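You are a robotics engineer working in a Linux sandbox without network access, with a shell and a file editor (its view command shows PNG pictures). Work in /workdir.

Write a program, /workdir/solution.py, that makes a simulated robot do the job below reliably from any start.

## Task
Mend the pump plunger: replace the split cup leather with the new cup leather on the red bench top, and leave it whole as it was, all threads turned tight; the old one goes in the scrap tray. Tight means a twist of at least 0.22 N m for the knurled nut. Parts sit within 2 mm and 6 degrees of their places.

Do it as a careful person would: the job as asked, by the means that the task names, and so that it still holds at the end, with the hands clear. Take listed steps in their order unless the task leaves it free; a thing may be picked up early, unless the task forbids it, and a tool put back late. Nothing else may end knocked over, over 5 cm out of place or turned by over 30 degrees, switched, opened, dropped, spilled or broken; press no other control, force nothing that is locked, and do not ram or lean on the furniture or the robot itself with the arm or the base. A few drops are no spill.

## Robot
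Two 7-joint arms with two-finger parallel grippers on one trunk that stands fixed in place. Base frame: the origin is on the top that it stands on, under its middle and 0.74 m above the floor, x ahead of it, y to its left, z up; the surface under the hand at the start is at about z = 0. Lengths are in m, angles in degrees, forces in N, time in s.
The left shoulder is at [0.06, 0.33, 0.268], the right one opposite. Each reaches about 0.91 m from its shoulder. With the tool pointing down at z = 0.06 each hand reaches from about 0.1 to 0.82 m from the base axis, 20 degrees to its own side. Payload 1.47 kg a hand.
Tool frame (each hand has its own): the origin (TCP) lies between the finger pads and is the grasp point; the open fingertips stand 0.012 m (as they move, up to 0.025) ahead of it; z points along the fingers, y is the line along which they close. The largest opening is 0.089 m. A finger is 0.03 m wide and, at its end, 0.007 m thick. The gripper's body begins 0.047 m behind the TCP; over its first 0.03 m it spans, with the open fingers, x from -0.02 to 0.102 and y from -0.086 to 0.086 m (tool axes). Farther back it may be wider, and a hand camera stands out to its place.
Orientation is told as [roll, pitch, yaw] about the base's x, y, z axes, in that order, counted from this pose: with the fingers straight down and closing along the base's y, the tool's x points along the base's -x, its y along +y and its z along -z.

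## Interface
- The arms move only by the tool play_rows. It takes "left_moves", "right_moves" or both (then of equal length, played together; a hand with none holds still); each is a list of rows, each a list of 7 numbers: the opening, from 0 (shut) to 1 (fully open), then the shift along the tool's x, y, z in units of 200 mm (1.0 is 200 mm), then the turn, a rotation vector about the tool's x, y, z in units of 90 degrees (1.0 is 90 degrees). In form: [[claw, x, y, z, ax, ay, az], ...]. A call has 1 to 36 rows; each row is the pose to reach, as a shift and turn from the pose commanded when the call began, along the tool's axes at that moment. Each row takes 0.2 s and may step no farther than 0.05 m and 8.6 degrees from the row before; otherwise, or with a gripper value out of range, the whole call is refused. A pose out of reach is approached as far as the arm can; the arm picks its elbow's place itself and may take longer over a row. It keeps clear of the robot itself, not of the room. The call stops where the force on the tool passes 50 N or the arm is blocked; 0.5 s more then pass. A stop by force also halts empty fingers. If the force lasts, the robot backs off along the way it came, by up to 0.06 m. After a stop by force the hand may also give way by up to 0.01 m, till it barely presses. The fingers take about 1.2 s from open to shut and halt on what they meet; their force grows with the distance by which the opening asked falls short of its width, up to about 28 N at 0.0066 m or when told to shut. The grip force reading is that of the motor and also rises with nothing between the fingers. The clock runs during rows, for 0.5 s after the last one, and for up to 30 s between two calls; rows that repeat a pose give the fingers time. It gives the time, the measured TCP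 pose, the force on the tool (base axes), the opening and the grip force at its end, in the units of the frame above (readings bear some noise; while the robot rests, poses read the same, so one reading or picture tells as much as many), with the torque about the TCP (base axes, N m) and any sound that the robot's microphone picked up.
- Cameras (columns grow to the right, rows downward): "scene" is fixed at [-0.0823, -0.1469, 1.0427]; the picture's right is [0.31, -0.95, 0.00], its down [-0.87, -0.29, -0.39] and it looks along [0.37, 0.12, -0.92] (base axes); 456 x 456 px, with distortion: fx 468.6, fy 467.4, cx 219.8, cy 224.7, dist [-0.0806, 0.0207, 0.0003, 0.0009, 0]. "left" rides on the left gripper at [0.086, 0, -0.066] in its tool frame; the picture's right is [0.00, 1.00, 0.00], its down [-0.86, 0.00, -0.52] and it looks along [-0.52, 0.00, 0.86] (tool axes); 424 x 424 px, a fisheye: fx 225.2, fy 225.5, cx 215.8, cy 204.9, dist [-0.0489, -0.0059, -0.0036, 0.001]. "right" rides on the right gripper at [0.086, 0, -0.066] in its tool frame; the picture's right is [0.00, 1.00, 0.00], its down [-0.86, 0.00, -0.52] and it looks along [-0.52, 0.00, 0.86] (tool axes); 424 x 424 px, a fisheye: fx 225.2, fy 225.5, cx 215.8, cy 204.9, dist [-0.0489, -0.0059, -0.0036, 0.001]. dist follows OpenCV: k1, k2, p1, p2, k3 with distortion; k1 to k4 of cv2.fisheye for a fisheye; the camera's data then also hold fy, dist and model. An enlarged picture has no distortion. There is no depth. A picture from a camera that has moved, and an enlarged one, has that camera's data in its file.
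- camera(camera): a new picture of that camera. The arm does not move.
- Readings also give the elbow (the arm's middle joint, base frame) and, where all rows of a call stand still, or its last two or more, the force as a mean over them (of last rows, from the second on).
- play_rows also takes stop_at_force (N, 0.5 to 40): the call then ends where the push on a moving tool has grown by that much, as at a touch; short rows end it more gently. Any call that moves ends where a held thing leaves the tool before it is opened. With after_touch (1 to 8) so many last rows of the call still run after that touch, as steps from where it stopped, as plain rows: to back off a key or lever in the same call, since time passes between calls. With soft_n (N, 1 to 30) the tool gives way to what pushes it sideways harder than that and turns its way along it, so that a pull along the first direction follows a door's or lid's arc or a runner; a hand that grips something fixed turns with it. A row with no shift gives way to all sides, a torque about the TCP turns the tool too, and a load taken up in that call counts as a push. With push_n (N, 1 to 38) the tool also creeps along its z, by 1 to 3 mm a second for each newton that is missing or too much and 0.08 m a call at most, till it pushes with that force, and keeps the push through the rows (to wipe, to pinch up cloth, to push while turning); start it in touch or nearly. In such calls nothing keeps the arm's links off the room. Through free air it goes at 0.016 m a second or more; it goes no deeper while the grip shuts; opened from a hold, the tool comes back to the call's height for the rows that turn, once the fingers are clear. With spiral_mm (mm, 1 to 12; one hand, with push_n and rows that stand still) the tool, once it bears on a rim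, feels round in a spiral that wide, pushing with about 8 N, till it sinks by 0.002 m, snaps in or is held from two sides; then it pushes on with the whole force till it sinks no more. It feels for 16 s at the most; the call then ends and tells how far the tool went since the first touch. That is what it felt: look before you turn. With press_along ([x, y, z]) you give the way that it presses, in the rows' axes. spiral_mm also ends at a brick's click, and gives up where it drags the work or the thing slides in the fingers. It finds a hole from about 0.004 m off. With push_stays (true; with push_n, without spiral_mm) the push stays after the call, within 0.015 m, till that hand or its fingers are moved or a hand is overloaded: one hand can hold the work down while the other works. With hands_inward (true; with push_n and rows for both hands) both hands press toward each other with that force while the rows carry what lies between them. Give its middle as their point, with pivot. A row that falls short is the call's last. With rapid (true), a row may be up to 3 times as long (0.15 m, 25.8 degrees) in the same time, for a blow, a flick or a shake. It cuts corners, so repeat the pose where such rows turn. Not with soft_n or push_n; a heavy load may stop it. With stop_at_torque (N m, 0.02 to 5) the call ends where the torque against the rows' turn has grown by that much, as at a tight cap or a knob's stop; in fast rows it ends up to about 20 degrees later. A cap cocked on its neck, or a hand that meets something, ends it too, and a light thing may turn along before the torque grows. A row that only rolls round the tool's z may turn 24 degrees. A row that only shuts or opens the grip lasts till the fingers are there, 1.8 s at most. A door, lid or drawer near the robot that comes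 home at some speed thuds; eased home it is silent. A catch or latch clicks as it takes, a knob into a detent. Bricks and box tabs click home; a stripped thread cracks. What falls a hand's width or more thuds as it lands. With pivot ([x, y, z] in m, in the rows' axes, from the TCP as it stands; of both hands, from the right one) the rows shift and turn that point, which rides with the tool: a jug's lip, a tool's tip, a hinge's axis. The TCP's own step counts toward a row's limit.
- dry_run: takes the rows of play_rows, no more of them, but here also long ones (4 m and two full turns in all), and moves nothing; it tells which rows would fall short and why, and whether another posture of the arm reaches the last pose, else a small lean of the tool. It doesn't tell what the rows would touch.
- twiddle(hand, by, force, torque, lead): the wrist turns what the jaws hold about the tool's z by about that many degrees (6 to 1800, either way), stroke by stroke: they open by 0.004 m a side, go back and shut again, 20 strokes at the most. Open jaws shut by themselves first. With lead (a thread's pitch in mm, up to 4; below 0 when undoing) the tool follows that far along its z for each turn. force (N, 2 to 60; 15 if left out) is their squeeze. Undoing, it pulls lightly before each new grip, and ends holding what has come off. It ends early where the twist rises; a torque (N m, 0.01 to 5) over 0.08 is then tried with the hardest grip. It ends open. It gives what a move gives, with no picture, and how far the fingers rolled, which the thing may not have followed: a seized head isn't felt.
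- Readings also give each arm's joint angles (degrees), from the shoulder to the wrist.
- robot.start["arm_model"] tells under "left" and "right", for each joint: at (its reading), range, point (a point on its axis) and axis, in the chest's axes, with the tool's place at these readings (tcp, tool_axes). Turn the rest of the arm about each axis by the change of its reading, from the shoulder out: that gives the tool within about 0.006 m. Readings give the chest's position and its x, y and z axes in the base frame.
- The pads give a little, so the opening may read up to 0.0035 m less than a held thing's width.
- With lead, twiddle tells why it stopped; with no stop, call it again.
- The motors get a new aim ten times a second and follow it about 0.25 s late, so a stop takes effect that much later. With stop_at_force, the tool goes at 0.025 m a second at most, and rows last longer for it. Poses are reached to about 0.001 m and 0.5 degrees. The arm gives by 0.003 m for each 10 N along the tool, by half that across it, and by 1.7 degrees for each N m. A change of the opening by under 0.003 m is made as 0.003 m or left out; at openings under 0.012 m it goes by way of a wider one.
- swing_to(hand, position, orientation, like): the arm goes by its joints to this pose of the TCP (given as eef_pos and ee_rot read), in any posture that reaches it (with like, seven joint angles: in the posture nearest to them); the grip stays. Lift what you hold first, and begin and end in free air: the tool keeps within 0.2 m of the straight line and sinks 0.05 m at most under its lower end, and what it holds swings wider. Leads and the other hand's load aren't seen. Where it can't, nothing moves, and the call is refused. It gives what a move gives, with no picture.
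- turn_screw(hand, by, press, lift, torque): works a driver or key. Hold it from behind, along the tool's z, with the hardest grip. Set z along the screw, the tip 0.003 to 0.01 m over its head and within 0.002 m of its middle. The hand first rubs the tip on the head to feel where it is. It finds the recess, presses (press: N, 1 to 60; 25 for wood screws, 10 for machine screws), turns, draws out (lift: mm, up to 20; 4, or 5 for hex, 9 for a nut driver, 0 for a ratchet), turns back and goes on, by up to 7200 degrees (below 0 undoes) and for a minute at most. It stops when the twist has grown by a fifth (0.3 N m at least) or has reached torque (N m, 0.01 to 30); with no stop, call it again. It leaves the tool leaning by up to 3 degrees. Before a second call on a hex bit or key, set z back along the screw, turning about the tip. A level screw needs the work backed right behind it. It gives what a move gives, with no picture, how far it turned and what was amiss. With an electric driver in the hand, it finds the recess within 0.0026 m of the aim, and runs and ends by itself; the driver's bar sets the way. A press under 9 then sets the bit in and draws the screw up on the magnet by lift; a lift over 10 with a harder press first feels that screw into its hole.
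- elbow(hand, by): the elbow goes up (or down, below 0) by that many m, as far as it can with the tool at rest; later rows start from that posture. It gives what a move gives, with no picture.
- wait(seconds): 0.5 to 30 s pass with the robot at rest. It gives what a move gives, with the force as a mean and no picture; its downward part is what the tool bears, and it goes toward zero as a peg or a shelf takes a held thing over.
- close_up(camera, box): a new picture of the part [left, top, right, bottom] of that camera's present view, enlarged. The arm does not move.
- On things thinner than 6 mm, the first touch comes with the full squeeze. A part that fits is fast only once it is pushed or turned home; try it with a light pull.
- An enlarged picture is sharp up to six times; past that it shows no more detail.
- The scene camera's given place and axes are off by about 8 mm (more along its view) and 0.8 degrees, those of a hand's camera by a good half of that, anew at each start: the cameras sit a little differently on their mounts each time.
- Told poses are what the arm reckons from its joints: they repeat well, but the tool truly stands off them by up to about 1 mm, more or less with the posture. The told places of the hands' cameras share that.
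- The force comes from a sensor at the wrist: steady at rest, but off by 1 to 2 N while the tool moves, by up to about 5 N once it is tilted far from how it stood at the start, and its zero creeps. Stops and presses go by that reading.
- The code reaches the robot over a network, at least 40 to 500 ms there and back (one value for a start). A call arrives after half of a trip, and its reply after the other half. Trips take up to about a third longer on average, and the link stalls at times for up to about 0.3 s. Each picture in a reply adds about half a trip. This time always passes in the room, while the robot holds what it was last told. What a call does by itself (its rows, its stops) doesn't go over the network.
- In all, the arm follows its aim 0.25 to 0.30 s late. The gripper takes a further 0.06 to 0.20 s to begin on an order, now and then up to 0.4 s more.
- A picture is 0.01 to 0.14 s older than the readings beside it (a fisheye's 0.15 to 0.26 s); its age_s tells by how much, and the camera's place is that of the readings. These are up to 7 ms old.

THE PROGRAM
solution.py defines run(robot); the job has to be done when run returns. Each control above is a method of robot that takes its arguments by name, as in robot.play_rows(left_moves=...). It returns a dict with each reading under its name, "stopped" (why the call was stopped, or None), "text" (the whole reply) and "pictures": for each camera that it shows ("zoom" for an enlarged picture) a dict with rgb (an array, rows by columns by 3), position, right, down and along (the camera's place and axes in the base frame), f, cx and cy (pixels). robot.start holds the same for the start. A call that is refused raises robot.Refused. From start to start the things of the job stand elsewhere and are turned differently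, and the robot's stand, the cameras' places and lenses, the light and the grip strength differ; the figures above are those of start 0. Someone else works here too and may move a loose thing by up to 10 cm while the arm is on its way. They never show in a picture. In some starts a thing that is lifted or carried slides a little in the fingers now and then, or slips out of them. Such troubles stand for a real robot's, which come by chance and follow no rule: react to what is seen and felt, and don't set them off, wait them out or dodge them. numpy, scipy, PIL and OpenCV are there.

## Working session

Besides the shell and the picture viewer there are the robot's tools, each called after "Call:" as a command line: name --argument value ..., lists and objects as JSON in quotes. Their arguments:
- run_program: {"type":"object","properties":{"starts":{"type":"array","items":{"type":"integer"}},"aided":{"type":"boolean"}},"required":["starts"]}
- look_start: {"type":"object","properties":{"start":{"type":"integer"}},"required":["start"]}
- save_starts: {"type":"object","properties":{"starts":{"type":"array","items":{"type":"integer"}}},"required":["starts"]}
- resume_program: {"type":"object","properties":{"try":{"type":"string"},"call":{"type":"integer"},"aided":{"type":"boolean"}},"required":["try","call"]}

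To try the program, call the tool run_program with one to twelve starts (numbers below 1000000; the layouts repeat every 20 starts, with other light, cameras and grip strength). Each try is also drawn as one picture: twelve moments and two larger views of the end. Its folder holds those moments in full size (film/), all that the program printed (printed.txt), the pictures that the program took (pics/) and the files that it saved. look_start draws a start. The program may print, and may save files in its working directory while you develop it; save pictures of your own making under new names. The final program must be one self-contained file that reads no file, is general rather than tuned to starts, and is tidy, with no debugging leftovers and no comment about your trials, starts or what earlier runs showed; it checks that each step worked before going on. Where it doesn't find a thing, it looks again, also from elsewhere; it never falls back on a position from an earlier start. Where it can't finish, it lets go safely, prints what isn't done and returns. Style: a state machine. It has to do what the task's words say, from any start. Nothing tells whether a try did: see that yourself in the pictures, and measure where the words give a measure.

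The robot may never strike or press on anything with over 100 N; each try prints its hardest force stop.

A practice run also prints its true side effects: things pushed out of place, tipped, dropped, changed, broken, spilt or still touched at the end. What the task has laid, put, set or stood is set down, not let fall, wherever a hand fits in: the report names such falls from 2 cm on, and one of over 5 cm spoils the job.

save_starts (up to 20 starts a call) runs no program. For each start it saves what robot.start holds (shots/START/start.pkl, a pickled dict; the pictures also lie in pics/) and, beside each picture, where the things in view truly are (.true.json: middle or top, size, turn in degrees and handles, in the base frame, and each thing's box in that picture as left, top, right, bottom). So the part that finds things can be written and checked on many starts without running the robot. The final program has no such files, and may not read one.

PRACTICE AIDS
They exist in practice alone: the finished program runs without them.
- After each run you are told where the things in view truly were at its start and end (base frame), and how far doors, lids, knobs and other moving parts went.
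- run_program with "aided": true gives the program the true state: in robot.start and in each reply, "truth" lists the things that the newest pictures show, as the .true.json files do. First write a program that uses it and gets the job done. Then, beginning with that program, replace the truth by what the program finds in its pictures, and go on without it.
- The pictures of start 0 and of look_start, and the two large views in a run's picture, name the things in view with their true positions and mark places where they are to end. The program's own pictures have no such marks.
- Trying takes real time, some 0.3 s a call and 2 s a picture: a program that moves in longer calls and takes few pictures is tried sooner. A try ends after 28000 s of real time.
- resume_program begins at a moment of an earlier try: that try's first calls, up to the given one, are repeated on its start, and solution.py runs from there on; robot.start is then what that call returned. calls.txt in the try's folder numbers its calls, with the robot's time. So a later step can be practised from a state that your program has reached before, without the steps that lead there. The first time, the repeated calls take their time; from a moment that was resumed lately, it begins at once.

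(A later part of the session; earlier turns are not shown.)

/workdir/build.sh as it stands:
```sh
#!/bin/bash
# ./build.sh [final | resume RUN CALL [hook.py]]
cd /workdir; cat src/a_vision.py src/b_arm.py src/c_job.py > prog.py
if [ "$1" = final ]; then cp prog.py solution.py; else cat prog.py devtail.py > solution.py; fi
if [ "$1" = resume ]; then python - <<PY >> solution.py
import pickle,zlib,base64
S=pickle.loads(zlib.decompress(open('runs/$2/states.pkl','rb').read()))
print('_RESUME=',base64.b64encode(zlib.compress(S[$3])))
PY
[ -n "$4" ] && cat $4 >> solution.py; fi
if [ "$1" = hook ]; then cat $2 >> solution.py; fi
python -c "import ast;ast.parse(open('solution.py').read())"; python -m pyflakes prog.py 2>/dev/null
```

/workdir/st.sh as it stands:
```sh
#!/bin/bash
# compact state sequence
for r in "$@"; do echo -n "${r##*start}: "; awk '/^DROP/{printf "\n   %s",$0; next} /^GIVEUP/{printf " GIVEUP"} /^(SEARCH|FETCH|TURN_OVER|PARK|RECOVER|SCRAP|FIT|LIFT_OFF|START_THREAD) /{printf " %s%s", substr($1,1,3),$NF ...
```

```bash
cd /workdir && for r in 032_start41137 032_start41236 030_start2016; do echo == $r; grep -n -i "reach\|RECOVER" runs/$r/log.txt | cut -c1-260 | head -8; done
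```

```text
== 032_start41137
14:   10 dry every row is in reach
16:  12 [31.0] elbow l p[0.2176, -0.0498, 0.2147] r[0.0, 0.0, 112.4] F[0.1, 0.0, 0.0] Mz0.0 g0.0888 j[26, -13, 40, 130, 10, 61, -8]    ['left hand out of reach, approached as far as the arm can: row 1']
20:   14 dry every row is in reach
22:  16 [38.5] elbow l p[0.2183, -0.0496, 0.1703] r[-0.1, -0.1, 22.8] F[-0.2, 0.4, 0.3] Mz0.0 g0.0888 j[36, -8, 30, 135, 5, 52, -94]    ['left hand out of reach, approached as far as the arm can: row 1']
26:   18 dry every row is in reach
28:  20 [45.2] elbow l p[0.2203, -0.0504, 0.1697] r[-0.1, -0.1, 112.6] F[-0.2, 0.2, -0.1] Mz0.0 g0.0888 j[30, -8, 37, 134, 6, 53, -5]    ['left hand out of reach, approached as far as the arm can: row 1']
32:   22 dry every row is in reach
34:  24 [52.0] elbow l p[0.2205, -0.0509, 0.1698] r[0.1, -0.3, -157.5] F[0.0, 0.3, 0.2] Mz0.0 g0.0888 j[18, -10, 48, 134, 10, 53, 82]    ['left hand out of reach, approached as far as the arm can: row 1']
== 032_start41236
14:   10 dry every row is in reach
16:  12 [30.3] elbow l p[0.2564, 0.0932, 0.2147] r[0.1, -0.1, 129.8] F[-0.2, 0.2, 0.3] Mz-0.01 g0.0889 j[35, -33, 13, 148, 8, 64, -7]    ['left hand out of reach, approached as far as the arm can: row 1']
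20:   14 dry every row is in reach
25:   17 dry every row is in reach
30:   20 dry every row is in reach
35:   23 dry every row is in reach
40:   26 dry every row is in reach
45:   29 dry every row is in reach
== 030_start2016
14:   10 dry every row is in reach
16:  12 [26.2] elbow r p[0.2595, 0.0915, 0.2147] r[0.1, 0.0, -115.4] F[0.3, -0.2, 0.0] Mz0.01 g0.0887 j[31, 0, 34, 119, 0, 61, 0]    ['right hand out of reach, approached as far as the arm can: row 1']
20:   14 dry every row is in reach
22:  16 [32.5] elbow r p[0.2613, 0.0935, 0.1698] r[0.0, 0.0, 154.7] F[0.3, -0.3, 0.0] Mz0.01 g0.0887 j[32, 4, 33, 123, -3, 54, 92]    ['right hand out of reach, approached as far as the arm can: row 1']
26:   18 dry every row is in reach
28:  20 [37.7] elbow r p[0.2621, 0.0925, 0.1702] r[0.1, 0.0, -115.4] F[0.0, -0.1, -0.2] Mz0.0 g0.0887 j[28, 4, 37, 123, -3, 54, 2]    ['right hand out of reach, approached as far as the arm can: row 1']
32:   22 dry every row is in reach
34:  24 [43.0] elbow r p[0.2618, 0.0917, 0.17] r[0.2, 0.1, -25.3] F[0.4, -0.1, 0.1] Mz0.01 g0.0887 j[25, 4, 40, 123, -3, 54, -88]    ['right hand out of reach, approached as far as the arm can: row 1']
```

```bash
cd /workdir && for r in 032_start41137 032_start41236 030_start2016; do echo == $r; n=$(grep -n "^RECOVER" runs/$r/log.txt | head -1 | cut -d: -f1); sed -n "$((n-10)),$((n+16))p" runs/$r/log.txt | cut -c1-250; done
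```

```text
== 032_start41137
LIFT_OFF split cup leather @ 158
  159 [340.0]  r p[0.3404, -0.29, 0.0801] r[0.1, 0.2, -171.8] F[0.2, 0.0, -0.2] Mz-0.01 g0.0704 j[17, -21, -10, 165, -6, 36, 5]    
  160 [343.9]  r p[0.22, -0.0495, 0.1695] r[-0.1, -0.1, -119.7] F[-0.3, 0.2, -0.2] Mz0.0 g0.0704 j[48, -25, 12, 151, 7, 54, -6]     E r0.7 t0.2 z-0.5
  161 [348.4]  r p[0.2204, -0.0504, 0.0855] r[-0.2, -0.1, -119.8] F[-0.1, 0.4, 0.3] Mz0.01 g0.0704 j[46, -14, 14, 158, 6, 36, -5]  [8]   E r0.1 t-0.6 z0.0
  162 [350.8]  r p[0.2204, -0.0502, 0.0855] r[-0.2, -0.1, -119.8] F[0.0, 0.0, 0.4] Mz0.01 g0.0536 j[46, -14, 14, 158, 6, 36, -5]    
  163 [354.3]  r p[0.2198, -0.0503, 0.1465] r[-0.2, -0.1, -119.8] F[-0.2, 0.2, -0.1] Mz0.0 g0.0536 j[47, -23, 13, 153, 7, 50, -6]  [15]   E r-0.1 t-0.0 z-0.0
SCRAP split cup leather @ 163
   164 dry every row is in reach
  165 [359.2]  r p[0.2294, -0.2489, 0.0883] r[0.0, -0.1, -174.4] F[0.0, 0.2, 0.0] Mz0.0 g0.0536 j[11, -56, 22, 181, 22, 55, 5]     E r0.4 t-0.1 z-0.2
  166 [360.4]  r p[0.2294, -0.249, 0.0883] r[0.1, 0.0, -174.4] F[-0.1, 0.2, 0.0] Mz0.0 g0.0536 j[11, -56, 23, 181, 23, 56, 5]  [4]  ["right hand out of reach, approached as far as the arm can: row 1 (row 1: the arm would meet the robot's body; "]
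RECOVER split cup leather @ 166
SCRAP split cup leather @ 166
   167 dry right hand would fall short: row 4, 5 (row 4: the arm would meet the robot's body; short by 0.027 m and 0.0 de
   168 dry right hand would fall short: row 4, 5 (row 4: the arm would meet the robot's body; short by 0.027 m and 0.0 de
   169 dry right hand would fall short: row 4, 5 (row 4: the arm would meet the robot's body; short by 0.028 m and 0.0 de
   170 dry right hand would fall short: row 5, 6 (row 5: the arm would meet the robot's body; short by 0.028 m and 0.0 de
   171 dry right hand would fall short: row 5, 6 (row 5: the arm would meet the robot's body; short by 0.027 m and 0.0 de
   172 dry right hand would fall short: row 5, 6 (row 5: the arm would meet the robot's body; short by 0.027 m and 0.0 de
   173 dry right hand would fall short: row 6, 7 (row 6: the arm would meet the robot's body; short by 0.028 m and 0.0 de
   174 dry right hand would fall short: row 6, 7 (row 6: the arm would meet the robot's body; short by 0.027 m and 0.0 de
   175 dry right hand would fall short: row 13, 14 (row 13: the arm would meet the robot's body; short by 0.028 m and 0.0
   176 dry right hand would fall short: row 6, 7 (row 6: the arm would meet the robot's body; short by 0.028 m and 0.0 de
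   177 dry right hand would fall short: row 7, 8 (row 7: the arm would meet the robot's body; short by 0.027 m and 0.0 de
   178 dry right hand would fall short: row 7, 8 (row 7: the arm would meet the robot's body; short by 0.028 m and 0.0 de
   179 dry right hand would fall short: row 8, 9 (row 8: the arm would meet the robot's body; short by 0.028 m and 0.0 de
   180 dry right hand would fall short: row 8, 9 (row 8: the arm would meet the robot's body; short by 0.028 m and 0.0 de
   181 dry right hand would fall short: row 9, 10 (row 9: the arm would meet the robot's body; short by 0.028 m and 0.0 d
== 032_start41236
   179 close_up
    FIT level cup leather [203.4, 236.6, 8.2] t 0 az -7 exp [203.5, 236.7, 8.0] m 0.95 c 1.0
    FIT level cup leather [205.3, 236.8, 8.0] t 180 az 48 exp [203.5, 236.7, 8.0] m 0.4 c 1.0
  180 [377.8]  r p[0.2036, 0.2366, 0.0248] r[0.1, 0.0, 175.8] F[0.3, 0.1, 0.4] Mz-0.01 g0.0647 j[66, 38, 12, 100, -10, 44, 87]  [6]   E r0.0 t-0.2 z0.4
  181 [380.1]  r p[0.2035, 0.2367, 0.0252] r[0.1, 0.0, 175.8] F[0.3, -0.1, 0.6] Mz-0.01 g0.0533 j[66, 38, 12, 100, -10, 44, 87]    
  182 [382.1]  r p[0.203, 0.2368, 0.0455] r[0.1, 0.0, 175.8] F[0.4, 0.0, 0.2] Mz-0.01 g0.0533 j[65, 36, 12, 100, -10, 46, 86]  [15]   E r0.1 t0.4 z1.1
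FIT cup leather @ 182
   183 close_up
    FIT held cup leather [202.9, 237.0, 28.6] t 0 az -17 exp [203.0, 236.8, 29.1] m 0.88 c 1.0
  184 [384.6]  r p[0.2036, 0.2364, 0.0738] r[0.1, 0.0, 175.8] F[0.4, -0.1, 0.1] Mz-0.01 g0.0533 j[65, 33, 13, 99, -9, 49, 86]    ['right hand out of reach, approached as far as the arm can: row 2 (row 2: the arm would meet the other arm; sho']
RECOVER cup leather @ 184
PARK cup leather @ 184
   185 dry every row is in reach
  186 [389.0]  r p[0.44, 0.2124, 0.0797] r[0.2, 0.1, -125.1] F[0.3, 0.1, 0.3] Mz-0.01 g0.0528 j[42, 49, 21, 72, -18, 62, 9]     E r-0.1 t0.2 z-0.4
  187 [394.2]  r p[0.4398, 0.2127, 0.0228] r[-0.3, 0.1, -125.1] F[0.2, 0.2, 0.9] Mz0.0 g0.0528 j[42, 54, 20, 73, -19, 56, 10]  [4] STOP 20   E r0.0 t0.5 z0.0
  188 [395.7]  r p[0.4398, 0.2127, 0.0227] r[-0.3, 0.1, -125.1] F[0.4, 0.0, 0.3] Mz0.0 g0.0699 j[42, 54, 20, 73, -19, 56, 10]    
  189 [397.2]  r p[0.4402, 0.2123, 0.0801] r[-0.3, 0.1, -125.1] F[0.4, 0.2, 0.7] Mz-0.01 g0.0699 j[41, 49, 21, 72, -17, 62, 9]     E r-0.1 t-0.1 z0.0
DECIDE cup leather @ 189
FETCH cup leather @ 189
  190 [398.6]  r p[0.4401, 0.2124, 0.08] r[-0.3, 0.1, -125.1] F[0.3, 0.1, 0.4] Mz-0.01 g0.0647 j[41, 49, 21, 72, -17, 62, 9]    
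   191 dry every row is in reach
  192 [400.9]  r p[0.4401, 0.2124, 0.08] r[-0.3, 0.1, -125.1] F[0.3, 0.2, 0.4] Mz0.0 g0.0647 j[41, 49, 21, 72, -17, 62, 9]     E r0.0 t-0.1 z0.6
   193 close_up
    FIT level cup leather [439.9, 213.0, 8.3] t 0 az 42 exp [440.0, 212.4, 8.0] m 0.96 c 1.0
    FIT level cup leather [441.0, 214.5, 8.0] t 180 az -128 exp [440.0, 212.4, 8.0] m 0.41 c 1.0
  194 [405.2]  r p[0.4397, 0.2132, 0.0237] r[-0.3, 0.1, -125.1] F[0.4, 0.2, 0.6] Mz0.0 g0.0647 j[42, 54, 19, 73, -18, 56, 10]  [6]   E r0.1 t0.3 z-0.7
  195 [407.3]  r p[0.4397, 0.2132, 0.024] r[-0.3, 0.1, -125.1] F[0.6, 0.1, 0.7] Mz0.0 g0.0528 j[42, 54, 19, 73, -18, 56, 10]    
== 030_start2016
FETCH cup leather @ 174
   175 dry left hand would fall short: row 13 (row 13: the arm would meet the robot's body; short by 0.015 m and 0.0 degr
   176 dry left hand would fall short: row 13 (row 13: the arm would meet the robot's body; short by 0.005 m and 0.0 degr
   177 dry every row is in reach
  178 [324.4]  l p[0.2062, 0.2306, 0.0796] r[-0.1, 0.1, 155.8] F[-0.2, 0.1, -0.1] Mz0.0 g0.0648 j[66, -71, -50, 181, -50, 70, 43]     E r0.1 t-0.3 z0.2
  179 [325.4] elbow l p[0.2064, 0.2308, 0.0796] r[-0.1, 0.1, 155.8] F[-0.2, 0.1, 0.0] Mz0.0 g0.0648 j[66, -71, -50, 181, -50, 70, 43]    ['left hand out of reach, approached as far as the arm can: row 1']
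   180 close_up
    FIT level cup leather [203.5, 236.3, 8.0] t 0 az -40 exp [206.3, 230.9, 8.0] m 0.94 c 1.0
    FIT level cup leather [205.1, 235.0, 7.9] t 180 az -56 exp [206.3, 230.9, 8.0] m 0.33 c 1.0
  181 [328.6]  l p[0.2056, 0.2357, 0.0342] r[-0.2, -0.5, 155.9] F[-0.2, 0.2, -0.1] Mz0.0 g0.0648 j[78, -107, -90, 181, -90, 107, 55]  [6]  ['left hand out of reach, approached as far as the arm can: row 3 (row 3: joint 4 at its end (1 is at the shoul
RECOVER cup leather @ 181
  182 [335.9]  l p[0.2046, 0.2359, 0.2001] r[0.0, 0.2, 155.9] F[0.1, 0.2, -0.2] Mz0.0 g0.0648 j[96, -93, -38, 163, -40, 106, 61]  [20]   E r-0.9 t-0.4 z0.1
SEARCH cup leather @ 182
  183 [337.5]  l p[0.2046, 0.236, 0.2] r[0.0, 0.1, 155.9] F[0.1, 0.2, -0.2] Mz0.0 g0.0887 j[96, -93, -38, 163, -40, 106, 61]    
   184 dry every row is in reach
  185 [339.4]  l p[0.2697, 0.193, 0.2001] r[0.0, 0.2, 147.1] F[-0.1, 0.4, -0.3] Mz0.0 g0.0887 j[107, -83, -50, 153, -51, 100, 53]     E r-0.9 t0.0 z0.1
  186 [341.4] elbow l p[0.2698, 0.1929, 0.2] r[-0.1, 0.2, 146.6] F[-0.3, 0.1, 0.1] Mz0.0 g0.0887 j[35, -45, -2, 159, -1, 66, 1]    ['left hand out of reach, approached as far as the arm can: row 1']
   187 camera
   188 close_up
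    FIT level cup leather [203.6, 236.2, 7.9] t 0 az -37 exp [206.0, 236.0, 8.0] m 0.96 c 1.0
    FIT level cup leather [204.8, 234.6, 8.0] t 180 az -104 exp [206.0, 236.0, 8.0] m 0.44 c 1.0
DECIDE cup leather @ 188
FETCH cup leather @ 188
  189 [343.7]  l p[0.2697, 0.193, 0.2001] r[0.0, 0.2, 146.6] F[-0.2, 0.2, 0.1] Mz0.0 g0.0648 j[35, -45, -2, 159, -2, 66, 1]    
   190 dry left hand would fall short: row 9 (row 9: the arm would meet the robot's body; short by 0.008 m and 0.0 degree
   191 dry left hand would fall short: row 10 (row 10: the arm would meet the robot's body; short by 0.007 m and 0.0 degr
   192 dry left hand would fall short: row 11 (row 11: the arm would meet the robot's body; short by 0.007 m and 0.0 degr
```

```bash
cd /workdir && ./build.sh
```

```text
(no output)
```

Call:
run_program --starts '[50016,50036,50056,50076,50096,50116,50017,50037,50057,50077,50097,50117]'

```text
start 50016: the program ran to its end; ended at 602 s after 347 calls; force stops 0; side effects: none; picture: runs/033_start50016/film.png
truly, at the start (base frame, m): cup leather middle [0.203, 0.236, 0.008], turned -39.0 degrees; brass spacer middle [0.262, 0.092, 0.085], turned -135.0 degrees; cup leather middle [0.262, 0.092, 0.094], turned -135.0 degrees; iron follower middle [0.262, 0.092, 0.109], turned -135.0 degrees; fibre washer middle [0.262, 0.092, 0.119], turned -135.0 degrees; knurled nut middle [0.262, 0.092, 0.129], turned -135.0 degrees; split cup leather middle [0.262, 0.092, 0.064], turned -135.0 degrees; plunger scrap top [0.127, -0.057, 0.004], turned -135.0 degrees; plunger leaflet middle [0.548, 0.005, 0.133], turned -150.0 degrees
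truly, at the end (base frame, m): cup leather middle [0.262, 0.092, 0.064], turned -41.0 degrees; brass spacer middle [0.261, 0.092, 0.085], turned -136.0 degrees; cup leather middle [0.262, 0.093, 0.094], turned -138.0 degrees; iron follower middle [0.262, 0.092, 0.109], turned -137.0 degrees; fibre washer middle [0.262, 0.092, 0.119], turned -138.0 degrees; knurled nut middle [0.262, 0.092, 0.129], turned 10.0 degrees; split cup leather middle [0.121, -0.06, 0.012], turned 148.0 degrees; plunger scrap top [0.127, -0.057, 0.004], turned -135.0 degrees; scrap tray middle [0.127, -0.057, 0.014], turned -135.0 degrees; plunger leaflet middle [0.548, 0.005, 0.133], turned -150.0 degrees
The plunger is mended.

start 50036: the program ran to its end; ended at 619 s after 338 calls; force stops 0; side effects: none; picture: runs/033_start50036/film.png
truly, at the start (base frame, m): cup leather middle [0.203, 0.236, 0.008], turned -39.0 degrees; brass spacer middle [0.262, 0.092, 0.085], turned -135.0 degrees; cup leather middle [0.262, 0.092, 0.094], turned -135.0 degrees; iron follower middle [0.262, 0.092, 0.109], turned -135.0 degrees; fibre washer middle [0.262, 0.092, 0.119], turned -135.0 degrees; knurled nut middle [0.262, 0.092, 0.129], turned -135.0 degrees; split cup leather middle [0.262, 0.092, 0.064], turned -135.0 degrees; plunger scrap top [0.127, -0.057, 0.004], turned -135.0 degrees; plunger leaflet middle [0.548, 0.005, 0.133], turned -150.0 degrees
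truly, at the end (base frame, m): cup leather middle [0.262, 0.092, 0.064], turned 30.0 degrees; brass spacer middle [0.262, 0.092, 0.085], turned -136.0 degrees; cup leather middle [0.262, 0.093, 0.094], turned -137.0 degrees; iron follower middle [0.262, 0.092, 0.109], turned -137.0 degrees; fibre washer middle [0.262, 0.092, 0.119], turned -165.0 degrees; knurled nut middle [0.262, 0.092, 0.129], turned 11.0 degrees; split cup leather middle [0.124, -0.056, 0.012], turned 147.0 degrees; plunger scrap top [0.127, -0.057, 0.004], turned -135.0 degrees; scrap tray middle [0.127, -0.057, 0.014], turned -135.0 degrees; plunger leaflet middle [0.548, 0.005, 0.133], turned -150.0 degrees
The plunger is mended.

start 50056: the program ran to its end; ended at 624 s after 340 calls; force stops 0; side effects: none; picture: runs/033_start50056/film.png
truly, at the start (base frame, m): cup leather middle [0.203, 0.236, 0.008], turned -39.0 degrees; brass spacer middle [0.262, 0.092, 0.085], turned -135.0 degrees; cup leather middle [0.262, 0.092, 0.094], turned -135.0 degrees; iron follower middle [0.262, 0.092, 0.109], turned -135.0 degrees; fibre washer middle [0.262, 0.092, 0.119], turned -135.0 degrees; knurled nut middle [0.262, 0.092, 0.129], turned -135.0 degrees; split cup leather middle [0.262, 0.092, 0.064], turned -135.0 degrees; plunger scrap top [0.127, -0.057, 0.004], turned -135.0 degrees; plunger leaflet middle [0.548, 0.005, 0.133], turned -150.0 degrees
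truly, at the end (base frame, m): cup leather middle [0.262, 0.092, 0.064], turned -32.0 degrees; brass spacer middle [0.261, 0.092, 0.085], turned -137.0 degrees; cup leather middle [0.262, 0.093, 0.094], turned -139.0 degrees; iron follower middle [0.262, 0.092, 0.109], turned -139.0 degrees; fibre washer middle [0.261, 0.093, 0.119], turned -139.0 degrees; knurled nut middle [0.262, 0.092, 0.129], turned 70.0 degrees; split cup leather middle [0.127, -0.056, 0.012], turned 147.0 degrees; plunger scrap top [0.127, -0.057, 0.004], turned -135.0 degrees; scrap tray middle [0.127, -0.057, 0.014], turned -135.0 degrees; plunger leaflet middle [0.548, 0.005, 0.133], turned -150.0 degrees
The plunger is mended.

start 50076: the program ran to its end; ended at 682 s after 367 calls; force stops 0; side effects: none; picture: runs/033_start50076/film.png
truly, at the start (base frame, m): cup leather middle [0.203, 0.236, 0.008], turned -39.0 degrees; brass spacer middle [0.262, 0.092, 0.085], turned -135.0 degrees; cup leather middle [0.262, 0.092, 0.094], turned -135.0 degrees; iron follower middle [0.262, 0.092, 0.109], turned -135.0 degrees; fibre washer middle [0.262, 0.092, 0.119], turned -135.0 degrees; knurled nut middle [0.262, 0.092, 0.129], turned -135.0 degrees; split cup leather middle [0.262, 0.092, 0.064], turned -135.0 degrees; plunger scrap top [0.127, -0.057, 0.004], turned -135.0 degrees; plunger leaflet middle [0.548, 0.005, 0.133], turned -150.0 degrees
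truly, at the end (base frame, m): cup leather middle [0.262, 0.092, 0.064], turned -16.0 degrees; brass spacer middle [0.262, 0.092, 0.085], turned -133.0 degrees; cup leather middle [0.262, 0.092, 0.094], turned -137.0 degrees; iron follower middle [0.262, 0.092, 0.109], turned -136.0 degrees; fibre washer middle [0.262, 0.092, 0.119], turned -167.0 degrees; knurled nut middle [0.262, 0.092, 0.129], turned 5.0 degrees; split cup leather middle [0.127, -0.053, 0.012], turned 146.0 degrees; plunger scrap top [0.127, -0.057, 0.004], turned -135.0 degrees; scrap tray middle [0.127, -0.057, 0.014], turned -135.0 degrees; plunger leaflet middle [0.548, 0.005, 0.133], turned -150.0 degrees
The iron follower left the fingers.
The plunger is mended.

start 50096: the program ran to its end; ended at 643 s after 358 calls; force stops 0; side effects: none; picture: runs/033_start50096/film.png
truly, at the start (base frame, m): cup leather middle [0.204, 0.236, 0.008], turned -39.0 degrees; brass spacer middle [0.262, 0.092, 0.085], turned -135.0 degrees; cup leather middle [0.262, 0.092, 0.094], turned -135.0 degrees; iron follower middle [0.262, 0.092, 0.109], turned -135.0 degrees; fibre washer middle [0.262, 0.092, 0.119], turned -135.0 degrees; knurled nut middle [0.262, 0.092, 0.129], turned -135.0 degrees; split cup leather middle [0.262, 0.092, 0.064], turned -135.0 degrees; plunger scrap top [0.127, -0.057, 0.004], turned -135.0 degrees; plunger leaflet middle [0.548, 0.004, 0.133], turned -151.0 degrees
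truly, at the end (base frame, m): cup leather middle [0.262, 0.092, 0.064], turned -41.0 degrees; brass spacer middle [0.262, 0.092, 0.085], turned -133.0 degrees; cup leather middle [0.262, 0.091, 0.094], turned -131.0 degrees; iron follower middle [0.262, 0.092, 0.109], turned -141.0 degrees; fibre washer middle [0.262, 0.093, 0.119], turned -142.0 degrees; knurled nut middle [0.262, 0.092, 0.129], turned 3.0 degrees; split cup leather middle [0.133, -0.057, 0.012], turned 135.0 degrees; plunger scrap top [0.127, -0.057, 0.004], turned -135.0 degrees; scrap tray middle [0.127, -0.057, 0.014], turned -135.0 degrees; plunger leaflet middle [0.548, 0.004, 0.133], turned -151.0 degrees
The plunger is mended.

start 50116: the program ran to its end; ended at 597 s after 338 calls; force stops 0; side effects: none; picture: runs/033_start50116/film.png
truly, at the start (base frame, m): cup leather middle [0.203, 0.236, 0.008], turned -39.0 degrees; brass spacer middle [0.262, 0.092, 0.085], turned -135.0 degrees; cup leather middle [0.262, 0.092, 0.094], turned -135.0 degrees; iron follower middle [0.262, 0.092, 0.109], turned -135.0 degrees; fibre washer middle [0.262, 0.092, 0.119], turned -135.0 degrees; knurled nut middle [0.262, 0.092, 0.129], turned -135.0 degrees; split cup leather middle [0.262, 0.092, 0.064], turned -135.0 degrees; plunger scrap top [0.127, -0.057, 0.004], turned -135.0 degrees; plunger leaflet middle [0.548, 0.005, 0.133], turned -150.0 degrees
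truly, at the end (base frame, m): cup leather middle [0.261, 0.092, 0.064], turned -33.0 degrees; brass spacer middle [0.262, 0.092, 0.085], turned -137.0 degrees; cup leather middle [0.262, 0.093, 0.094], turned -138.0 degrees; iron follower middle [0.262, 0.093, 0.109], turned -138.0 degrees; fibre washer middle [0.262, 0.092, 0.119], turned -139.0 degrees; knurled nut middle [0.262, 0.092, 0.129], turned 8.0 degrees; split cup leather middle [0.124, -0.057, 0.012], turned 147.0 degrees; plunger scrap top [0.127, -0.057, 0.004], turned -135.0 degrees; scrap tray middle [0.127, -0.057, 0.014], turned -135.0 degrees; plunger leaflet middle [0.548, 0.005, 0.133], turned -150.0 degrees
The plunger is mended.

start 50017: the program ran to its end; ended at 633 s after 330 calls; force stops 0; side effects: none; picture: runs/033_start50017/film.png
truly, at the start (base frame, m): cup leather middle [0.312, -0.06, 0.008], turned -161.0 degrees; brass spacer middle [0.22, -0.05, 0.085], turned -90.0 degrees; cup leather middle [0.22, -0.05, 0.094], turned -90.0 degrees; iron follower middle [0.22, -0.05, 0.109], turned -90.0 degrees; fibre washer middle [0.22, -0.05, 0.119], turned -90.0 degrees; knurled nut middle [0.22, -0.05, 0.129], turned -90.0 degrees; split cup leather middle [0.22, -0.05, 0.064], turned -90.0 degrees; plunger scrap top [0.23, -0.25, 0.004], turned -90.0 degrees; plunger leaflet middle [0.516, 0.01, 0.133], turned -84.0 degrees; scrap tray middle [0.23, -0.25, 0.014], turned -90.0 degrees
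truly, at the end (base frame, m): cup leather middle [0.22, -0.05, 0.064], turned -98.0 degrees; brass spacer middle [0.22, -0.05, 0.085], turned -92.0 degrees; cup leather middle [0.22, -0.05, 0.094], turned -82.0 degrees; iron follower middle [0.221, -0.05, 0.109], turned -93.0 degrees; fibre washer middle [0.22, -0.05, 0.119], turned -123.0 degrees; knurled nut middle [0.22, -0.05, 0.129], turned 49.0 degrees; split cup leather middle [0.233, -0.261, 0.012], turned -147.0 degrees; plunger scrap top [0.23, -0.25, 0.004], turned -90.0 degrees; scrap tray middle [0.23, -0.25, 0.014], turned -90.0 degrees; plunger leaflet middle [0.516, 0.01, 0.133], turned -84.0 degrees
The plunger is mended.

start 50037: the program ran to its end; ended at 548 s after 324 calls; force stops 0; side effects: none; picture: runs/033_start50037/film.png
truly, at the start (base frame, m): cup leather middle [0.312, -0.06, 0.008], turned -161.0 degrees; brass spacer middle [0.22, -0.05, 0.085], turned -90.0 degrees; cup leather middle [0.22, -0.05, 0.094], turned -90.0 degrees; iron follower middle [0.22, -0.05, 0.109], turned -90.0 degrees; fibre washer middle [0.22, -0.05, 0.119], turned -90.0 degrees; knurled nut middle [0.22, -0.05, 0.129], turned -90.0 degrees; split cup leather middle [0.22, -0.05, 0.064], turned -90.0 degrees; plunger scrap top [0.23, -0.25, 0.004], turned -90.0 degrees; plunger leaflet middle [0.516, 0.01, 0.133], turned -84.0 degrees; scrap tray middle [0.23, -0.25, 0.014], turned -90.0 degrees
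truly, at the end (base frame, m): cup leather middle [0.22, -0.05, 0.064], turned -109.0 degrees; cup leather middle [0.22, -0.051, 0.094], turned -92.0 degrees; iron follower middle [0.221, -0.05, 0.109], turned -94.0 degrees; fibre washer middle [0.22, -0.05, 0.119], turned -82.0 degrees; knurled nut middle [0.22, -0.05, 0.129], turned 121.0 degrees; split cup leather middle [0.226, -0.25, 0.012], turned -144.0 degrees; plunger scrap top [0.23, -0.25, 0.004], turned -90.0 degrees; scrap tray middle [0.23, -0.25, 0.014], turned -90.0 degrees; plunger leaflet middle [0.516, 0.01, 0.133], turned -84.0 degrees
The knurled nut left the fingers.
The plunger is mended.

start 50057: the program ran to its end; ended at 618 s after 363 calls; force stops 0; side effects: none; picture: runs/033_start50057/film.png
truly, at the start (base frame, m): cup leather middle [0.312, -0.06, 0.008], turned -161.0 degrees; brass spacer middle [0.22, -0.05, 0.085], turned -90.0 degrees; cup leather middle [0.22, -0.05, 0.094], turned -90.0 degrees; iron follower middle [0.22, -0.05, 0.109], turned -90.0 degrees; fibre washer middle [0.22, -0.05, 0.119], turned -90.0 degrees; knurled nut middle [0.22, -0.05, 0.129], turned -90.0 degrees; split cup leather middle [0.22, -0.05, 0.064], turned -90.0 degrees; plunger scrap top [0.23, -0.25, 0.004], turned -90.0 degrees; plunger leaflet middle [0.516, 0.01, 0.133], turned -84.0 degrees
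truly, at the end (base frame, m): cup leather middle [0.22, -0.05, 0.064], turned -98.0 degrees; brass spacer middle [0.22, -0.05, 0.085], turned -91.0 degrees; cup leather middle [0.22, -0.05, 0.094], turned -92.0 degrees; iron follower middle [0.22, -0.05, 0.109], turned -93.0 degrees; fibre washer middle [0.22, -0.049, 0.119], turned -95.0 degrees; knurled nut middle [0.22, -0.05, 0.129], turned 51.0 degrees; split cup leather middle [0.228, -0.249, 0.012], turned -95.0 degrees; plunger scrap top [0.23, -0.25, 0.004], turned -90.0 degrees; scrap tray middle [0.23, -0.25, 0.014], turned -90.0 degrees; plunger leaflet middle [0.516, 0.01, 0.133], turned -84.0 degrees
SCRAP was hindered: a pose is out of reach
The plunger is mended.

start 50077: the program ran to its end; ended at 569 s after 312 calls; force stops 0; side effects: none; picture: runs/033_start50077/film.png
truly, at the start (base frame, m): cup leather middle [0.312, -0.06, 0.008], turned -161.0 degrees; brass spacer middle [0.22, -0.05, 0.085], turned -90.0 degrees; cup leather middle [0.22, -0.05, 0.094], turned -90.0 degrees; iron follower middle [0.22, -0.05, 0.109], turned -90.0 degrees; fibre washer middle [0.22, -0.05, 0.119], turned -90.0 degrees; knurled nut middle [0.22, -0.05, 0.129], turned -90.0 degrees; split cup leather middle [0.22, -0.05, 0.064], turned -90.0 degrees; plunger scrap top [0.23, -0.25, 0.004], turned -90.0 degrees; plunger leaflet middle [0.516, 0.01, 0.133], turned -84.0 degrees; scrap tray middle [0.23, -0.25, 0.014], turned -90.0 degrees
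truly, at the end (base frame, m): cup leather middle [0.22, -0.05, 0.064], turned -97.0 degrees; cup leather middle [0.22, -0.05, 0.094], turned -92.0 degrees; iron follower middle [0.22, -0.05, 0.109], turned -93.0 degrees; fibre washer middle [0.22, -0.049, 0.119], turned -95.0 degrees; knurled nut middle [0.22, -0.05, 0.129], turned 51.0 degrees; split cup leather middle [0.229, -0.249, 0.012], turned -144.0 degrees; plunger scrap top [0.23, -0.25, 0.004], turned -90.0 degrees; scrap tray middle [0.23, -0.25, 0.014], turned -90.0 degrees; plunger leaflet middle [0.516, 0.01, 0.133], turned -84.0 degrees
The plunger is mended.

start 50097: the program ran to its end; ended at 703 s after 351 calls; force stops 0; side effects: none; picture: runs/033_start50097/film.png
truly, at the start (base frame, m): cup leather middle [0.312, -0.06, 0.008], turned -161.0 degrees; brass spacer middle [0.22, -0.05, 0.085], turned -90.0 degrees; cup leather middle [0.22, -0.05, 0.094], turned -90.0 degrees; iron follower middle [0.22, -0.05, 0.109], turned -90.0 degrees; fibre washer middle [0.22, -0.05, 0.119], turned -90.0 degrees; knurled nut middle [0.22, -0.05, 0.129], turned -90.0 degrees; split cup leather middle [0.22, -0.05, 0.064], turned -90.0 degrees; plunger scrap top [0.23, -0.25, 0.004], turned -90.0 degrees; plunger leaflet middle [0.516, 0.01, 0.133], turned -84.0 degrees
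truly, at the end (base frame, m): cup leather middle [0.22, -0.05, 0.064], turned -99.0 degrees; brass spacer middle [0.22, -0.05, 0.085], turned -92.0 degrees; cup leather middle [0.22, -0.05, 0.094], turned -92.0 degrees; iron follower middle [0.221, -0.05, 0.109], turned -94.0 degrees; fibre washer middle [0.221, -0.05, 0.119], turned -86.0 degrees; knurled nut middle [0.22, -0.05, 0.129], turned 51.0 degrees; split cup leather middle [0.229, -0.25, 0.012], turned -96.0 degrees; plunger scrap top [0.23, -0.25, 0.004], turned -90.0 degrees; scrap tray middle [0.23, -0.25, 0.014], turned -90.0 degrees; plunger leaflet middle [0.516, 0.01, 0.133], turned -84.0 degrees
SCRAP was hindered: a pose is out of reach
The plunger is mended.

start 50117: the program ran to its end; ended at 724 s after 365 calls; force stops 0; side effects: none; picture: runs/033_start50117/film.png
truly, at the start (base frame, m): cup leather middle [0.312, -0.06, 0.008], turned -161.0 degrees; brass spacer middle [0.22, -0.05, 0.085], turned -90.0 degrees; cup leather middle [0.22, -0.05, 0.094], turned -90.0 degrees; iron follower middle [0.22, -0.05, 0.109], turned -90.0 degrees; fibre washer middle [0.22, -0.05, 0.119], turned -90.0 degrees; knurled nut middle [0.22, -0.05, 0.129], turned -90.0 degrees; split cup leather middle [0.22, -0.05, 0.064], turned -90.0 degrees; plunger scrap top [0.23, -0.25, 0.004], turned -90.0 degrees; plunger leaflet middle [0.516, 0.01, 0.133], turned -84.0 degrees; scrap tray middle [0.23, -0.25, 0.014], turned -90.0 degrees
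truly, at the end (base frame, m): cup leather middle [0.22, -0.05, 0.064], turned -110.0 degrees; brass spacer middle [0.22, -0.05, 0.085], turned -91.0 degrees; cup leather middle [0.221, -0.05, 0.094], turned -93.0 degrees; iron follower middle [0.22, -0.05, 0.109], turned -94.0 degrees; fibre washer middle [0.221, -0.05, 0.119], turned -96.0 degrees; knurled nut middle [0.22, -0.05, 0.129], turned 48.0 degrees; split cup leather middle [0.229, -0.253, 0.012], turned -95.0 degrees; plunger scrap top [0.23, -0.25, 0.004], turned -90.0 degrees; scrap tray middle [0.23, -0.25, 0.014], turned -90.0 degrees; plunger leaflet middle [0.516, 0.01, 0.133], turned -84.0 degrees
SCRAP was hindered: a pose is out of reach
The plunger is mended.
```

```bash
cd /workdir && ./st.sh runs/033_*; for r in 033_start50057 033_start50077; do echo == $r; n=$(grep -n "^SCRAP" runs/$r/log.txt | head -1 | cut -d: -f1); sed -n "$((n-3)),$((n+60))p" runs/$r/log.txt | grep -v "would fall short" | cut -c1-200 | head -42; done
```

```text
50016:  PAR107 LIF112 PAR118 LIF123 PAR129 LIF134 PAR140 LIF145 PAR151 LIF156 SCR162 FET172 PAR189 FET194 FIT201 FET213 FIT220 FET230 FIT237 FET246 FIT253 FET262 FIT269 FET278 FIT285 STA287
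50017:  PAR113 LIF118 PAR123 LIF128 PAR133 LIF138 PAR143 LIF148 PAR153 LIF158 SCR163 FET173 FET176 FIT182 FET190 FIT197 FET205 FIT212 FET222 FIT229 FET236 SEA242 FET249 FIT256 FET263 FIT270 STA272
50036:  PAR107 LIF112 PAR118 LIF124 PAR129 LIF134 PAR139 LIF144 PAR149 LIF154 SCR159 FET169 PAR179 FET184 FIT192 FET202 FIT209 FET217 FIT224 FET231 FIT238 FET245 SEA251 FET258 FIT265 FET272 FIT279 STA281
50037:  PAR113 SEA115 LIF122 PAR127 LIF132 PAR137 LIF142 PAR147 LIF152 PAR157 LIF162 SCR167 FET177 FET180 FIT186 FET196 FIT203 FET211 FIT218 FET228 FIT235 FET242 FIT249 FET256 FIT263 STA265
50056:  PAR107 LIF112 PAR118 LIF124 PAR129 LIF134 PAR139 LIF144 PAR149 LIF154 SCR159 FET169 PAR186 FET191 FIT198 FET208 FIT215 FET223 FIT230 FET237 FIT244 FET251 FIT258 FET265 FIT272 STA274
50057:  PAR113 LIF118 PAR123 LIF128 PAR133 LIF138 PAR143 LIF148 PAR153 LIF158 SCR163 REC166 SCR166 PAR182 FET188 SCR199 FET209 FIT219 FET231 FIT238 FET248 FIT255 FET265 FIT272 FET282 FIT289 FET296 FIT303 STA305
50076:  PAR107 LIF112 PAR118 LIF124 SEA130 LIF136 PAR142 LIF147 PAR153 LIF158 PAR164 LIF169 SCR175 FET185 PAR203 FET208 FIT215 FET225 FIT232 FET242 FIT250 FET257 FIT264 FET271 SEA277 FET284 FIT291 FET300 FIT307 STA309
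50077:  PAR113 LIF118 PAR123 LIF128 PAR133 LIF138 PAR143 LIF148 PAR153 LIF158 SCR163 FET173 FIT179 FET187 FIT194 FET202 FIT209 FET216 FIT223 FET230 FIT237 FET244 FIT251 STA253
50096:  PAR107 LIF112 PAR118 LIF124 PAR130 LIF135 PAR141 LIF146 PAR152 LIF157 SCR163 FET173 PAR190 FET195 FIT202 FET210 FIT217 FET225 FIT232 FET242 FIT249 FET256 FIT263 FET270 FIT277 STA279
50097:  PAR113 LIF118 PAR123 LIF128 PAR133 LIF138 PAR143 LIF148 PAR153 LIF158 SCR163 REC166 SCR166 PAR182 FET188 SCR199 FET208 FIT218 FET226 FIT233 FET241 FIT248 FET255 FIT262 FET269 FIT276 FET283 FIT290 STA292
50116:  PAR107 LIF112 PAR118 LIF124 PAR129 LIF134 PAR139 LIF144 PAR149 LIF154 SCR159 FET169 PAR188 FET193 FIT200 FET210 FIT218 FET226 FIT233 FET240 FIT247 FET254 FIT261 FET268 FIT275 STA277
50117:  PAR113 LIF118 PAR123 LIF128 PAR133 LIF138 PAR143 LIF148 PAR153 LIF158 SCR163 REC166 SCR166 PAR182 FET188 SCR199 FET208 FIT218 PAR219 FET224 FIT231 FET239 FIT246 FET254 FIT261 FET268 FIT275 FET282 FIT289 FET296 FIT303 STA305
== 033_start50057
  161 [274.7]  r p[0.22, -0.0499, 0.0849] r[0.0, 0.1, -119.8] F[-0.9, 0.1, 0.6] Mz0.0 g0.0705 j[46, -14, 15, 158, 6, 36, -4]  [8]   E r0.1 t-0.1 z-0.6
  162 [276.6]  r p[0.2201, -0.0498, 0.085] r[0.0, 0.1, -119.8] F[-0.8, -0.1, 1.1] Mz0.0 g0.0537 j[46, -14, 15, 158, 6, 36, -4]    
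  163 [279.6]  r p[0.22, -0.0501, 0.1457] r[0.0, 0.1, -119.8] F[-0.4, -0.3, 0.4] Mz0.0 g0.0537 j[46, -23, 14, 153, 7, 49, -6]  [15]   E r-0.0 t-0.2 z-0.8
SCRAP split cup leather @ 163
   164 dry every row is in reach
  165 [283.7]  r p[0.2294, -0.2496, 0.0877] r[0.2, 0.0, -174.4] F[-0.5, 0.2, 0.5] Mz0.0 g0.0537 j[12, -56, 22, 181, 22, 55, 6]     E r0.1 t-0.7 z-0.8
  166 [284.5]  r p[0.23, -0.2483, 0.0871] r[0.1, 0.1, -174.3] F[-0.4, -0.1, 0.8] Mz0.01 g0.0537 j[10, -56, 24, 181, 24, 55, 4]  [4]  ["right hand out of reach, approached as far as the arm can: row 1 
RECOVER split cup leather @ 166
SCRAP split cup leather @ 166
PARK split cup leather @ 182
   183 dry every row is in reach
  184 [290.4]  r p[0.1197, 0.0697, 0.0842] r[0.0, 0.0, -118.8] F[-0.6, -0.2, 0.8] Mz0.01 g0.0537 j[14, 5, 68, 142, -7, 37, 26]     E r-0.4 t0.2 z-0.3
  185 [291.3] elbow r p[0.1199, 0.0698, 0.0844] r[0.1, 0.0, -118.8] F[-0.6, -0.1, 0.7] Mz0.0 g0.0537 j[14, 4, 68, 142, -7, 37, 26]    ['right hand out of reach, approached as far as the arm can: row 1
  186 [295.7]  r p[0.1197, 0.0698, 0.029] r[0.0, 0.0, -118.8] F[-0.8, 0.3, 0.9] Mz0.01 g0.0537 j[26, 18, 52, 142, -29, 30, 41]  [4] STOP 19   E r-0.3 t0.3 z0.0
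  187 [296.9]  r p[0.1197, 0.0698, 0.029] r[0.0, 0.0, -118.8] F[-0.6, 0.3, 0.7] Mz0.01 g0.0705 j[26, 18, 52, 142, -29, 30, 41]    
  188 [297.9]  r p[0.1195, 0.0696, 0.084] r[0.1, 0.1, -118.8] F[-0.6, -0.1, 0.3] Mz0.0 g0.0705 j[14, 4, 68, 142, -7, 37, 26]     E r-0.5 t0.4 z-0.5
DECIDE split cup leather @ 188
FETCH split cup leather @ 188
  189 [300.6]  r p[0.1205, 0.069, 0.3809] r[-0.2, 0.2, -118.6] F[-0.5, -0.1, 0.6] Mz0.0 g0.0705 j[20, -23, 48, 106, 17, 90, 4]     E r-0.9 t-0.6 z0.9
  190 [303.6] swing r p[0.2509, -0.4912, 0.4398] r[0.1, 0.0, 20.0] F[-0.5, 0.4, 1.0] Mz0.0 g0.0705 j[-44, -38, 2, 115, 1, 104, 118]    
  191 [306.7] swing l p[0.2497, 0.1396, 0.38] r[-0.2, 0.2, 135.1] F[-0.3, -0.3, -0.2] Mz0.0 g0.0888 j[43, -39, 1, 126, 1, 93, -1]    
  192 [308.1]  l p[0.2498, 0.1396, 0.38] r[-0.2, 0.2, 135.1] F[-0.2, -0.3, -0.2] Mz0.0 g0.0648 j[43, -39, 1, 126, 1, 93, -1]    
   193 dry every row is in reach
  194 [312.8]  l p[0.1198, 0.0701, 0.0792] r[0.0, 0.0, -177.1] F[-0.3, -0.4, -0.1] Mz0.02 g0.0648 j[36, -33, 48, 166, 36, 43, 54]     E r-0.1 t-0.2 z-0.2
  195 [313.9] elbow l p[0.1198, 0.0702, 0.0792] r[0.0, 0.0, -177.1] F[-0.1, -0.1, -0.2] Mz0.01 g0.0648 j[52, -28, 30, 168, 22, 39, 64]    ['left hand out of reach, approached as far as the arm can: ro
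   196 close_up
    FIT level split cup leather [119.8, 69.7, 7.9] t 0 az -112 exp [120.0, 70.0, 8.0] m 0.92 c 0.97
    FIT level split cup leather [128.1, 69.4, 8.0] t 180 az -129 exp [120.0, 70.0, 8.0] m 0.45 c 0.53
  197 [317.4]  l p[0.1198, 0.0692, 0.0241] r[0.0, 0.0, -177.1] F[0.0, -0.3, -0.2] Mz0.02 g0.0648 j[47, -12, 35, 169, 19, 21, 67]  [6]   E r0.5 t-0.1 z-0.3
  198 [319.3]  l p[0.1198, 0.0691, 0.0242] r[0.1, 0.0, -177.1] F[0.1, -0.3, 0.0] Mz0.02 g0.054 j[47, -12, 35, 169, 19, 21, 67]    
  199 [320.9]  l p[0.1198, 0.0697, 0.0444] r[0.1, 0.0, -177.0] F[-0.3, -0.4, -0.8] Mz0.02 g0.054 j[50, -18, 33, 169, 22, 28, 65]  [15]   E r0.0 t-0.0 z-0.0
SCRAP split cup leather @ 199
   200 dry every row is in reach
  201 [325.6]  l p[0.2294, -0.249, 0.0829] r[-0.1, -0.1, 176.5] F[-0.1, -0.5, -0.3] Mz0.02 g0.054 j[51, 38, 28, 92, -21, 55, 83]     E r0.1 t0.4 z-0.5
  202 [330.0]  l p[0.2292, -0.2496, 0.0281] r[-0.1, -0.1, 176.5] F[-0.5, -0.7, 0.8] Mz0.01 g0.054 j[53, 44, 26, 93, -23, 49, 84]  [4] STOP 19   E r0.6 t0.0 z0.0
  203 [331.2]  l p[0.2292, -0.2496, 0.028] r[-0.1, -0.1, 176.5] F[-0.5, -0.6, 0.1] Mz0.01 g0.0648 j[53, 44, 26, 93, -23, 49, 84]    
  204 [332.2]  l p[0.2293, -0.2484, 0.0831] r[-0.1, -0.1, 176.5] F[-0.2, -0.4, -0.1] Mz0.0 g0.0648 j[51, 38, 28, 93, -20, 54, 83]     E r-0.5 t0.5 z-0.3
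   205 dry every row is in reach
  206 [335.1]  l p[0.2297, -0.2487, 0.2002] r[0.1, 0.0, 176.3] F[-0.3, 0.0, -0.4] Mz0.02 g0.0648 j[99, 31, -33, 85, 17, 70, 60]     E r-0.1 t0.8 z0.2
  207 [336.2] elbow l p[0.2293, -0.249, 0.2003] r[0.1, 0.0, 176.3] F[0.0, -0.5, -0.3] Mz0.01 g0.0648 j[88, 28, -18, 85, 9, 68, 64]    ['left hand out of reach, approached as far as the arm can: row 1'
   208 camera
   209 close_up
== 033_start50077
  161 [284.1]  r p[0.2196, -0.0496, 0.085] r[0.0, -0.1, -119.9] F[0.1, 0.5, 0.2] Mz0.01 g0.0704 j[51, -13, 10, 158, 4, 36, -3]  [8]   E r0.1 t0.3 z-0.5
  162 [286.1]  r p[0.2196, -0.0497, 0.0851] r[0.0, -0.1, -119.9] F[0.1, 0.2, 0.6] Mz0.01 g0.0536 j[51, -13, 10, 158, 4, 36, -3]    
  163 [289.2]  r p[0.2202, -0.0498, 0.1464] r[0.0, -0.1, -119.9] F[-0.1, 0.3, -0.2] Mz0.0 g0.0536 j[51, -23, 9, 153, 5, 49, -4]  [15]   E r0.2 t-0.3 z-0.1
SCRAP split cup leather @ 163
   164 dry every row is in reach
  165 [293.4]  r p[0.229, -0.2486, 0.0882] r[0.0, 0.0, -174.3] F[0.3, 0.3, 0.3] Mz0.01 g0.0536 j[40, -56, -23, 181, -23, 55, 35]     E r0.2 t0.4 z-0.3
  166 [298.5]  r p[0.2293, -0.2491, 0.0333] r[0.1, 0.0, -174.3] F[0.0, 0.5, 1.0] Mz0.0 g0.0536 j[68, -61, -72, 180, -72, 61, 62]  [4] STOP 19   E r0.2 t-0.2 z0.0
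  167 [299.8]  r p[0.2293, -0.2491, 0.0332] r[0.1, 0.0, -174.3] F[0.2, 0.4, 0.4] Mz0.0 g0.0655 j[68, -61, -72, 180, -72, 61, 62]    
  168 [300.9]  r p[0.2287, -0.2491, 0.0885] r[0.0, 0.2, -174.3] F[0.4, 0.2, 0.1] Mz0.01 g0.0655 j[66, -74, -55, 178, -54, 75, 58]     E r-0.3 t0.0 z0.0
   169 dry every row is in reach
  170 [303.3]  r p[0.2318, -0.2477, 0.2001] r[0.1, 0.0, -174.3] F[0.2, 0.4, 0.1] Mz0.01 g0.0655 j[74, -78, -35, 163, -34, 92, 59]     E r0.5 t-0.0 z0.1
  171 [304.9] elbow r p[0.2312, -0.2475, 0.2] r[0.1, 0.0, -174.3] F[0.3, 0.4, 0.5] Mz0.01 g0.0655 j[32, -63, -5, 166, -5, 77, 25]    ['right hand out of reach, approached as far as the arm can: row 1'
   172 camera
   173 close_up
    FIT level split cup leather [230.4, -247.9, 12.1] t 0 az -32 exp [229.0, -249.0, 12.0] m 0.86 c 0.96
DECIDE split cup leather @ 173
FETCH cup leather @ 173
   174 dry every row is in reach
  175 [309.6]  r p[0.3143, -0.0677, 0.0796] r[0.1, 0.1, 175.9] F[0.2, 0.4, 0.4] Mz0.01 g0.0655 j[35, -4, 11, 150, 1, 35, 49]     E r-0.2 t-0.4 z0.2
   176 close_up
    FIT level cup leather [312.4, -59.7, 8.2] t 0 az -110 exp [314.2, -67.2, 8.0] m 0.95 c 1.0
    FIT level cup leather [320.4, -61.1, 8.0] t 180 az -173 exp [314.2, -67.2, 8.0] m 0.48 c 0.88
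  177 [313.3]  r p[0.3124, -0.0599, 0.0249] r[0.1, 0.0, 175.9] F[0.0, 0.5, 0.3] Mz0.01 g0.0655 j[35, 6, 11, 150, -3, 24, 54]  [6]   E r-0.1 t-0.2 z0.5
  178 [315.3]  r p[0.3124, -0.0599, 0.025] r[0.1, 0.1, 175.9] F[0.1, 0.2, 0.6] Mz0.01 g0.0541 j[35, 6, 11, 150, -3, 24, 54]    
  179 [317.0]  r p[0.3122, -0.0598, 0.045] r[0.1, 0.1, 175.9] F[0.3, 0.4, 0.2] Mz0.0 g0.0541 j[35, 3, 12, 150, -1, 28, 52]  [15]   E r-0.2 t0.1 z0.6
FIT cup leather @ 179
   180 close_up
    FIT held cup leather [311.8, -60.1, 28.2] t 0 az -136 exp [312.2, -59.8, 28.6] m 0.9 c 0.98
  181 [321.6]  r p[0.2197, -0.0495, 0.1718] r[-0.1, -0.1, -119.9] F[0.7, 0.5, 0.1] Mz0.01 g0.0541 j[53, -25, 7, 151, 4, 54, -3]     E r-0.2 t-0.0 z-0.0
  182 [329.5]  r p[0.2198, -0.0492, 0.1024] r[-0.1, 0.0, -120.0] F[0.1, 0.4, 0.3] Mz0.01 g0.0541 j[52, -16, 8, 156, 4, 40, -3]  [4]  
  183 [332.0]  r p[0.2201, -0.0492, 0.0853] r[-0.1, 0.0, -120.0] F[0.4, 0.5, 0.3] Mz0.01 g0.0541 j[52, -13, 9, 157, 4, 36, -2]  [4]   E r0.3 t-0.2 z-0.2
  184 [333.3]  r p[0.2201, -0.0492, 0.0853] r[-0.1, 0.0, -120.0] F[0.1, 0.5, 0.3] Mz0.01 g0.0699 j[52, -13, 9, 157, 4, 36, -2]    
  185 [334.6]  r p[0.2201, -0.05, 0.1702] r[-0.1, 0.1, -120.0] F[0.5, 0.6, 0.3] Mz0.01 g0.0699 j[52, -25, 8, 151, 4, 54, -3]     E r-0.4 t-0.6 z0.2
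  186 [335.9]  r p[0.2201, -0.0497, 0.1702] r[-0.1, 0.0, -120.0] F[0.1, 0.3, 0.4] Mz0.01 g0.0699 j[52, -25, 8, 151, 4, 54, -3]     E r0.2 t-0.2 z0.2
   187 close_up
    FIT level cup leather [219.7, -49.1, 64.7] t 0 az -43 exp [219.8, -49.8, 64.0] m 0.9 c 1.0
DECIDE cup leather @ 187
FETCH brass spacer @ 187
  188 [337.5]  r p[0.2201, -0.0497, 0.1702] r[-0.1, 0.0, -120.0] F[0.2, 0.2, 0.5] Mz0.0 g0.0559 j[52, -25, 8, 151, 4, 54, -3]    
   189 dry every row is in reach
  190 [341.4]  r p[0.3409, -0.2899, 0.0812] r[0.0, 0.0, -171.8] F[0.2, 0.7, 0.7] Mz0.0 g0.0559 j[20, -21, -14, 165, -9, 36, 6]     E r0.9 t-0.2 z0.4
   191 close_up
```

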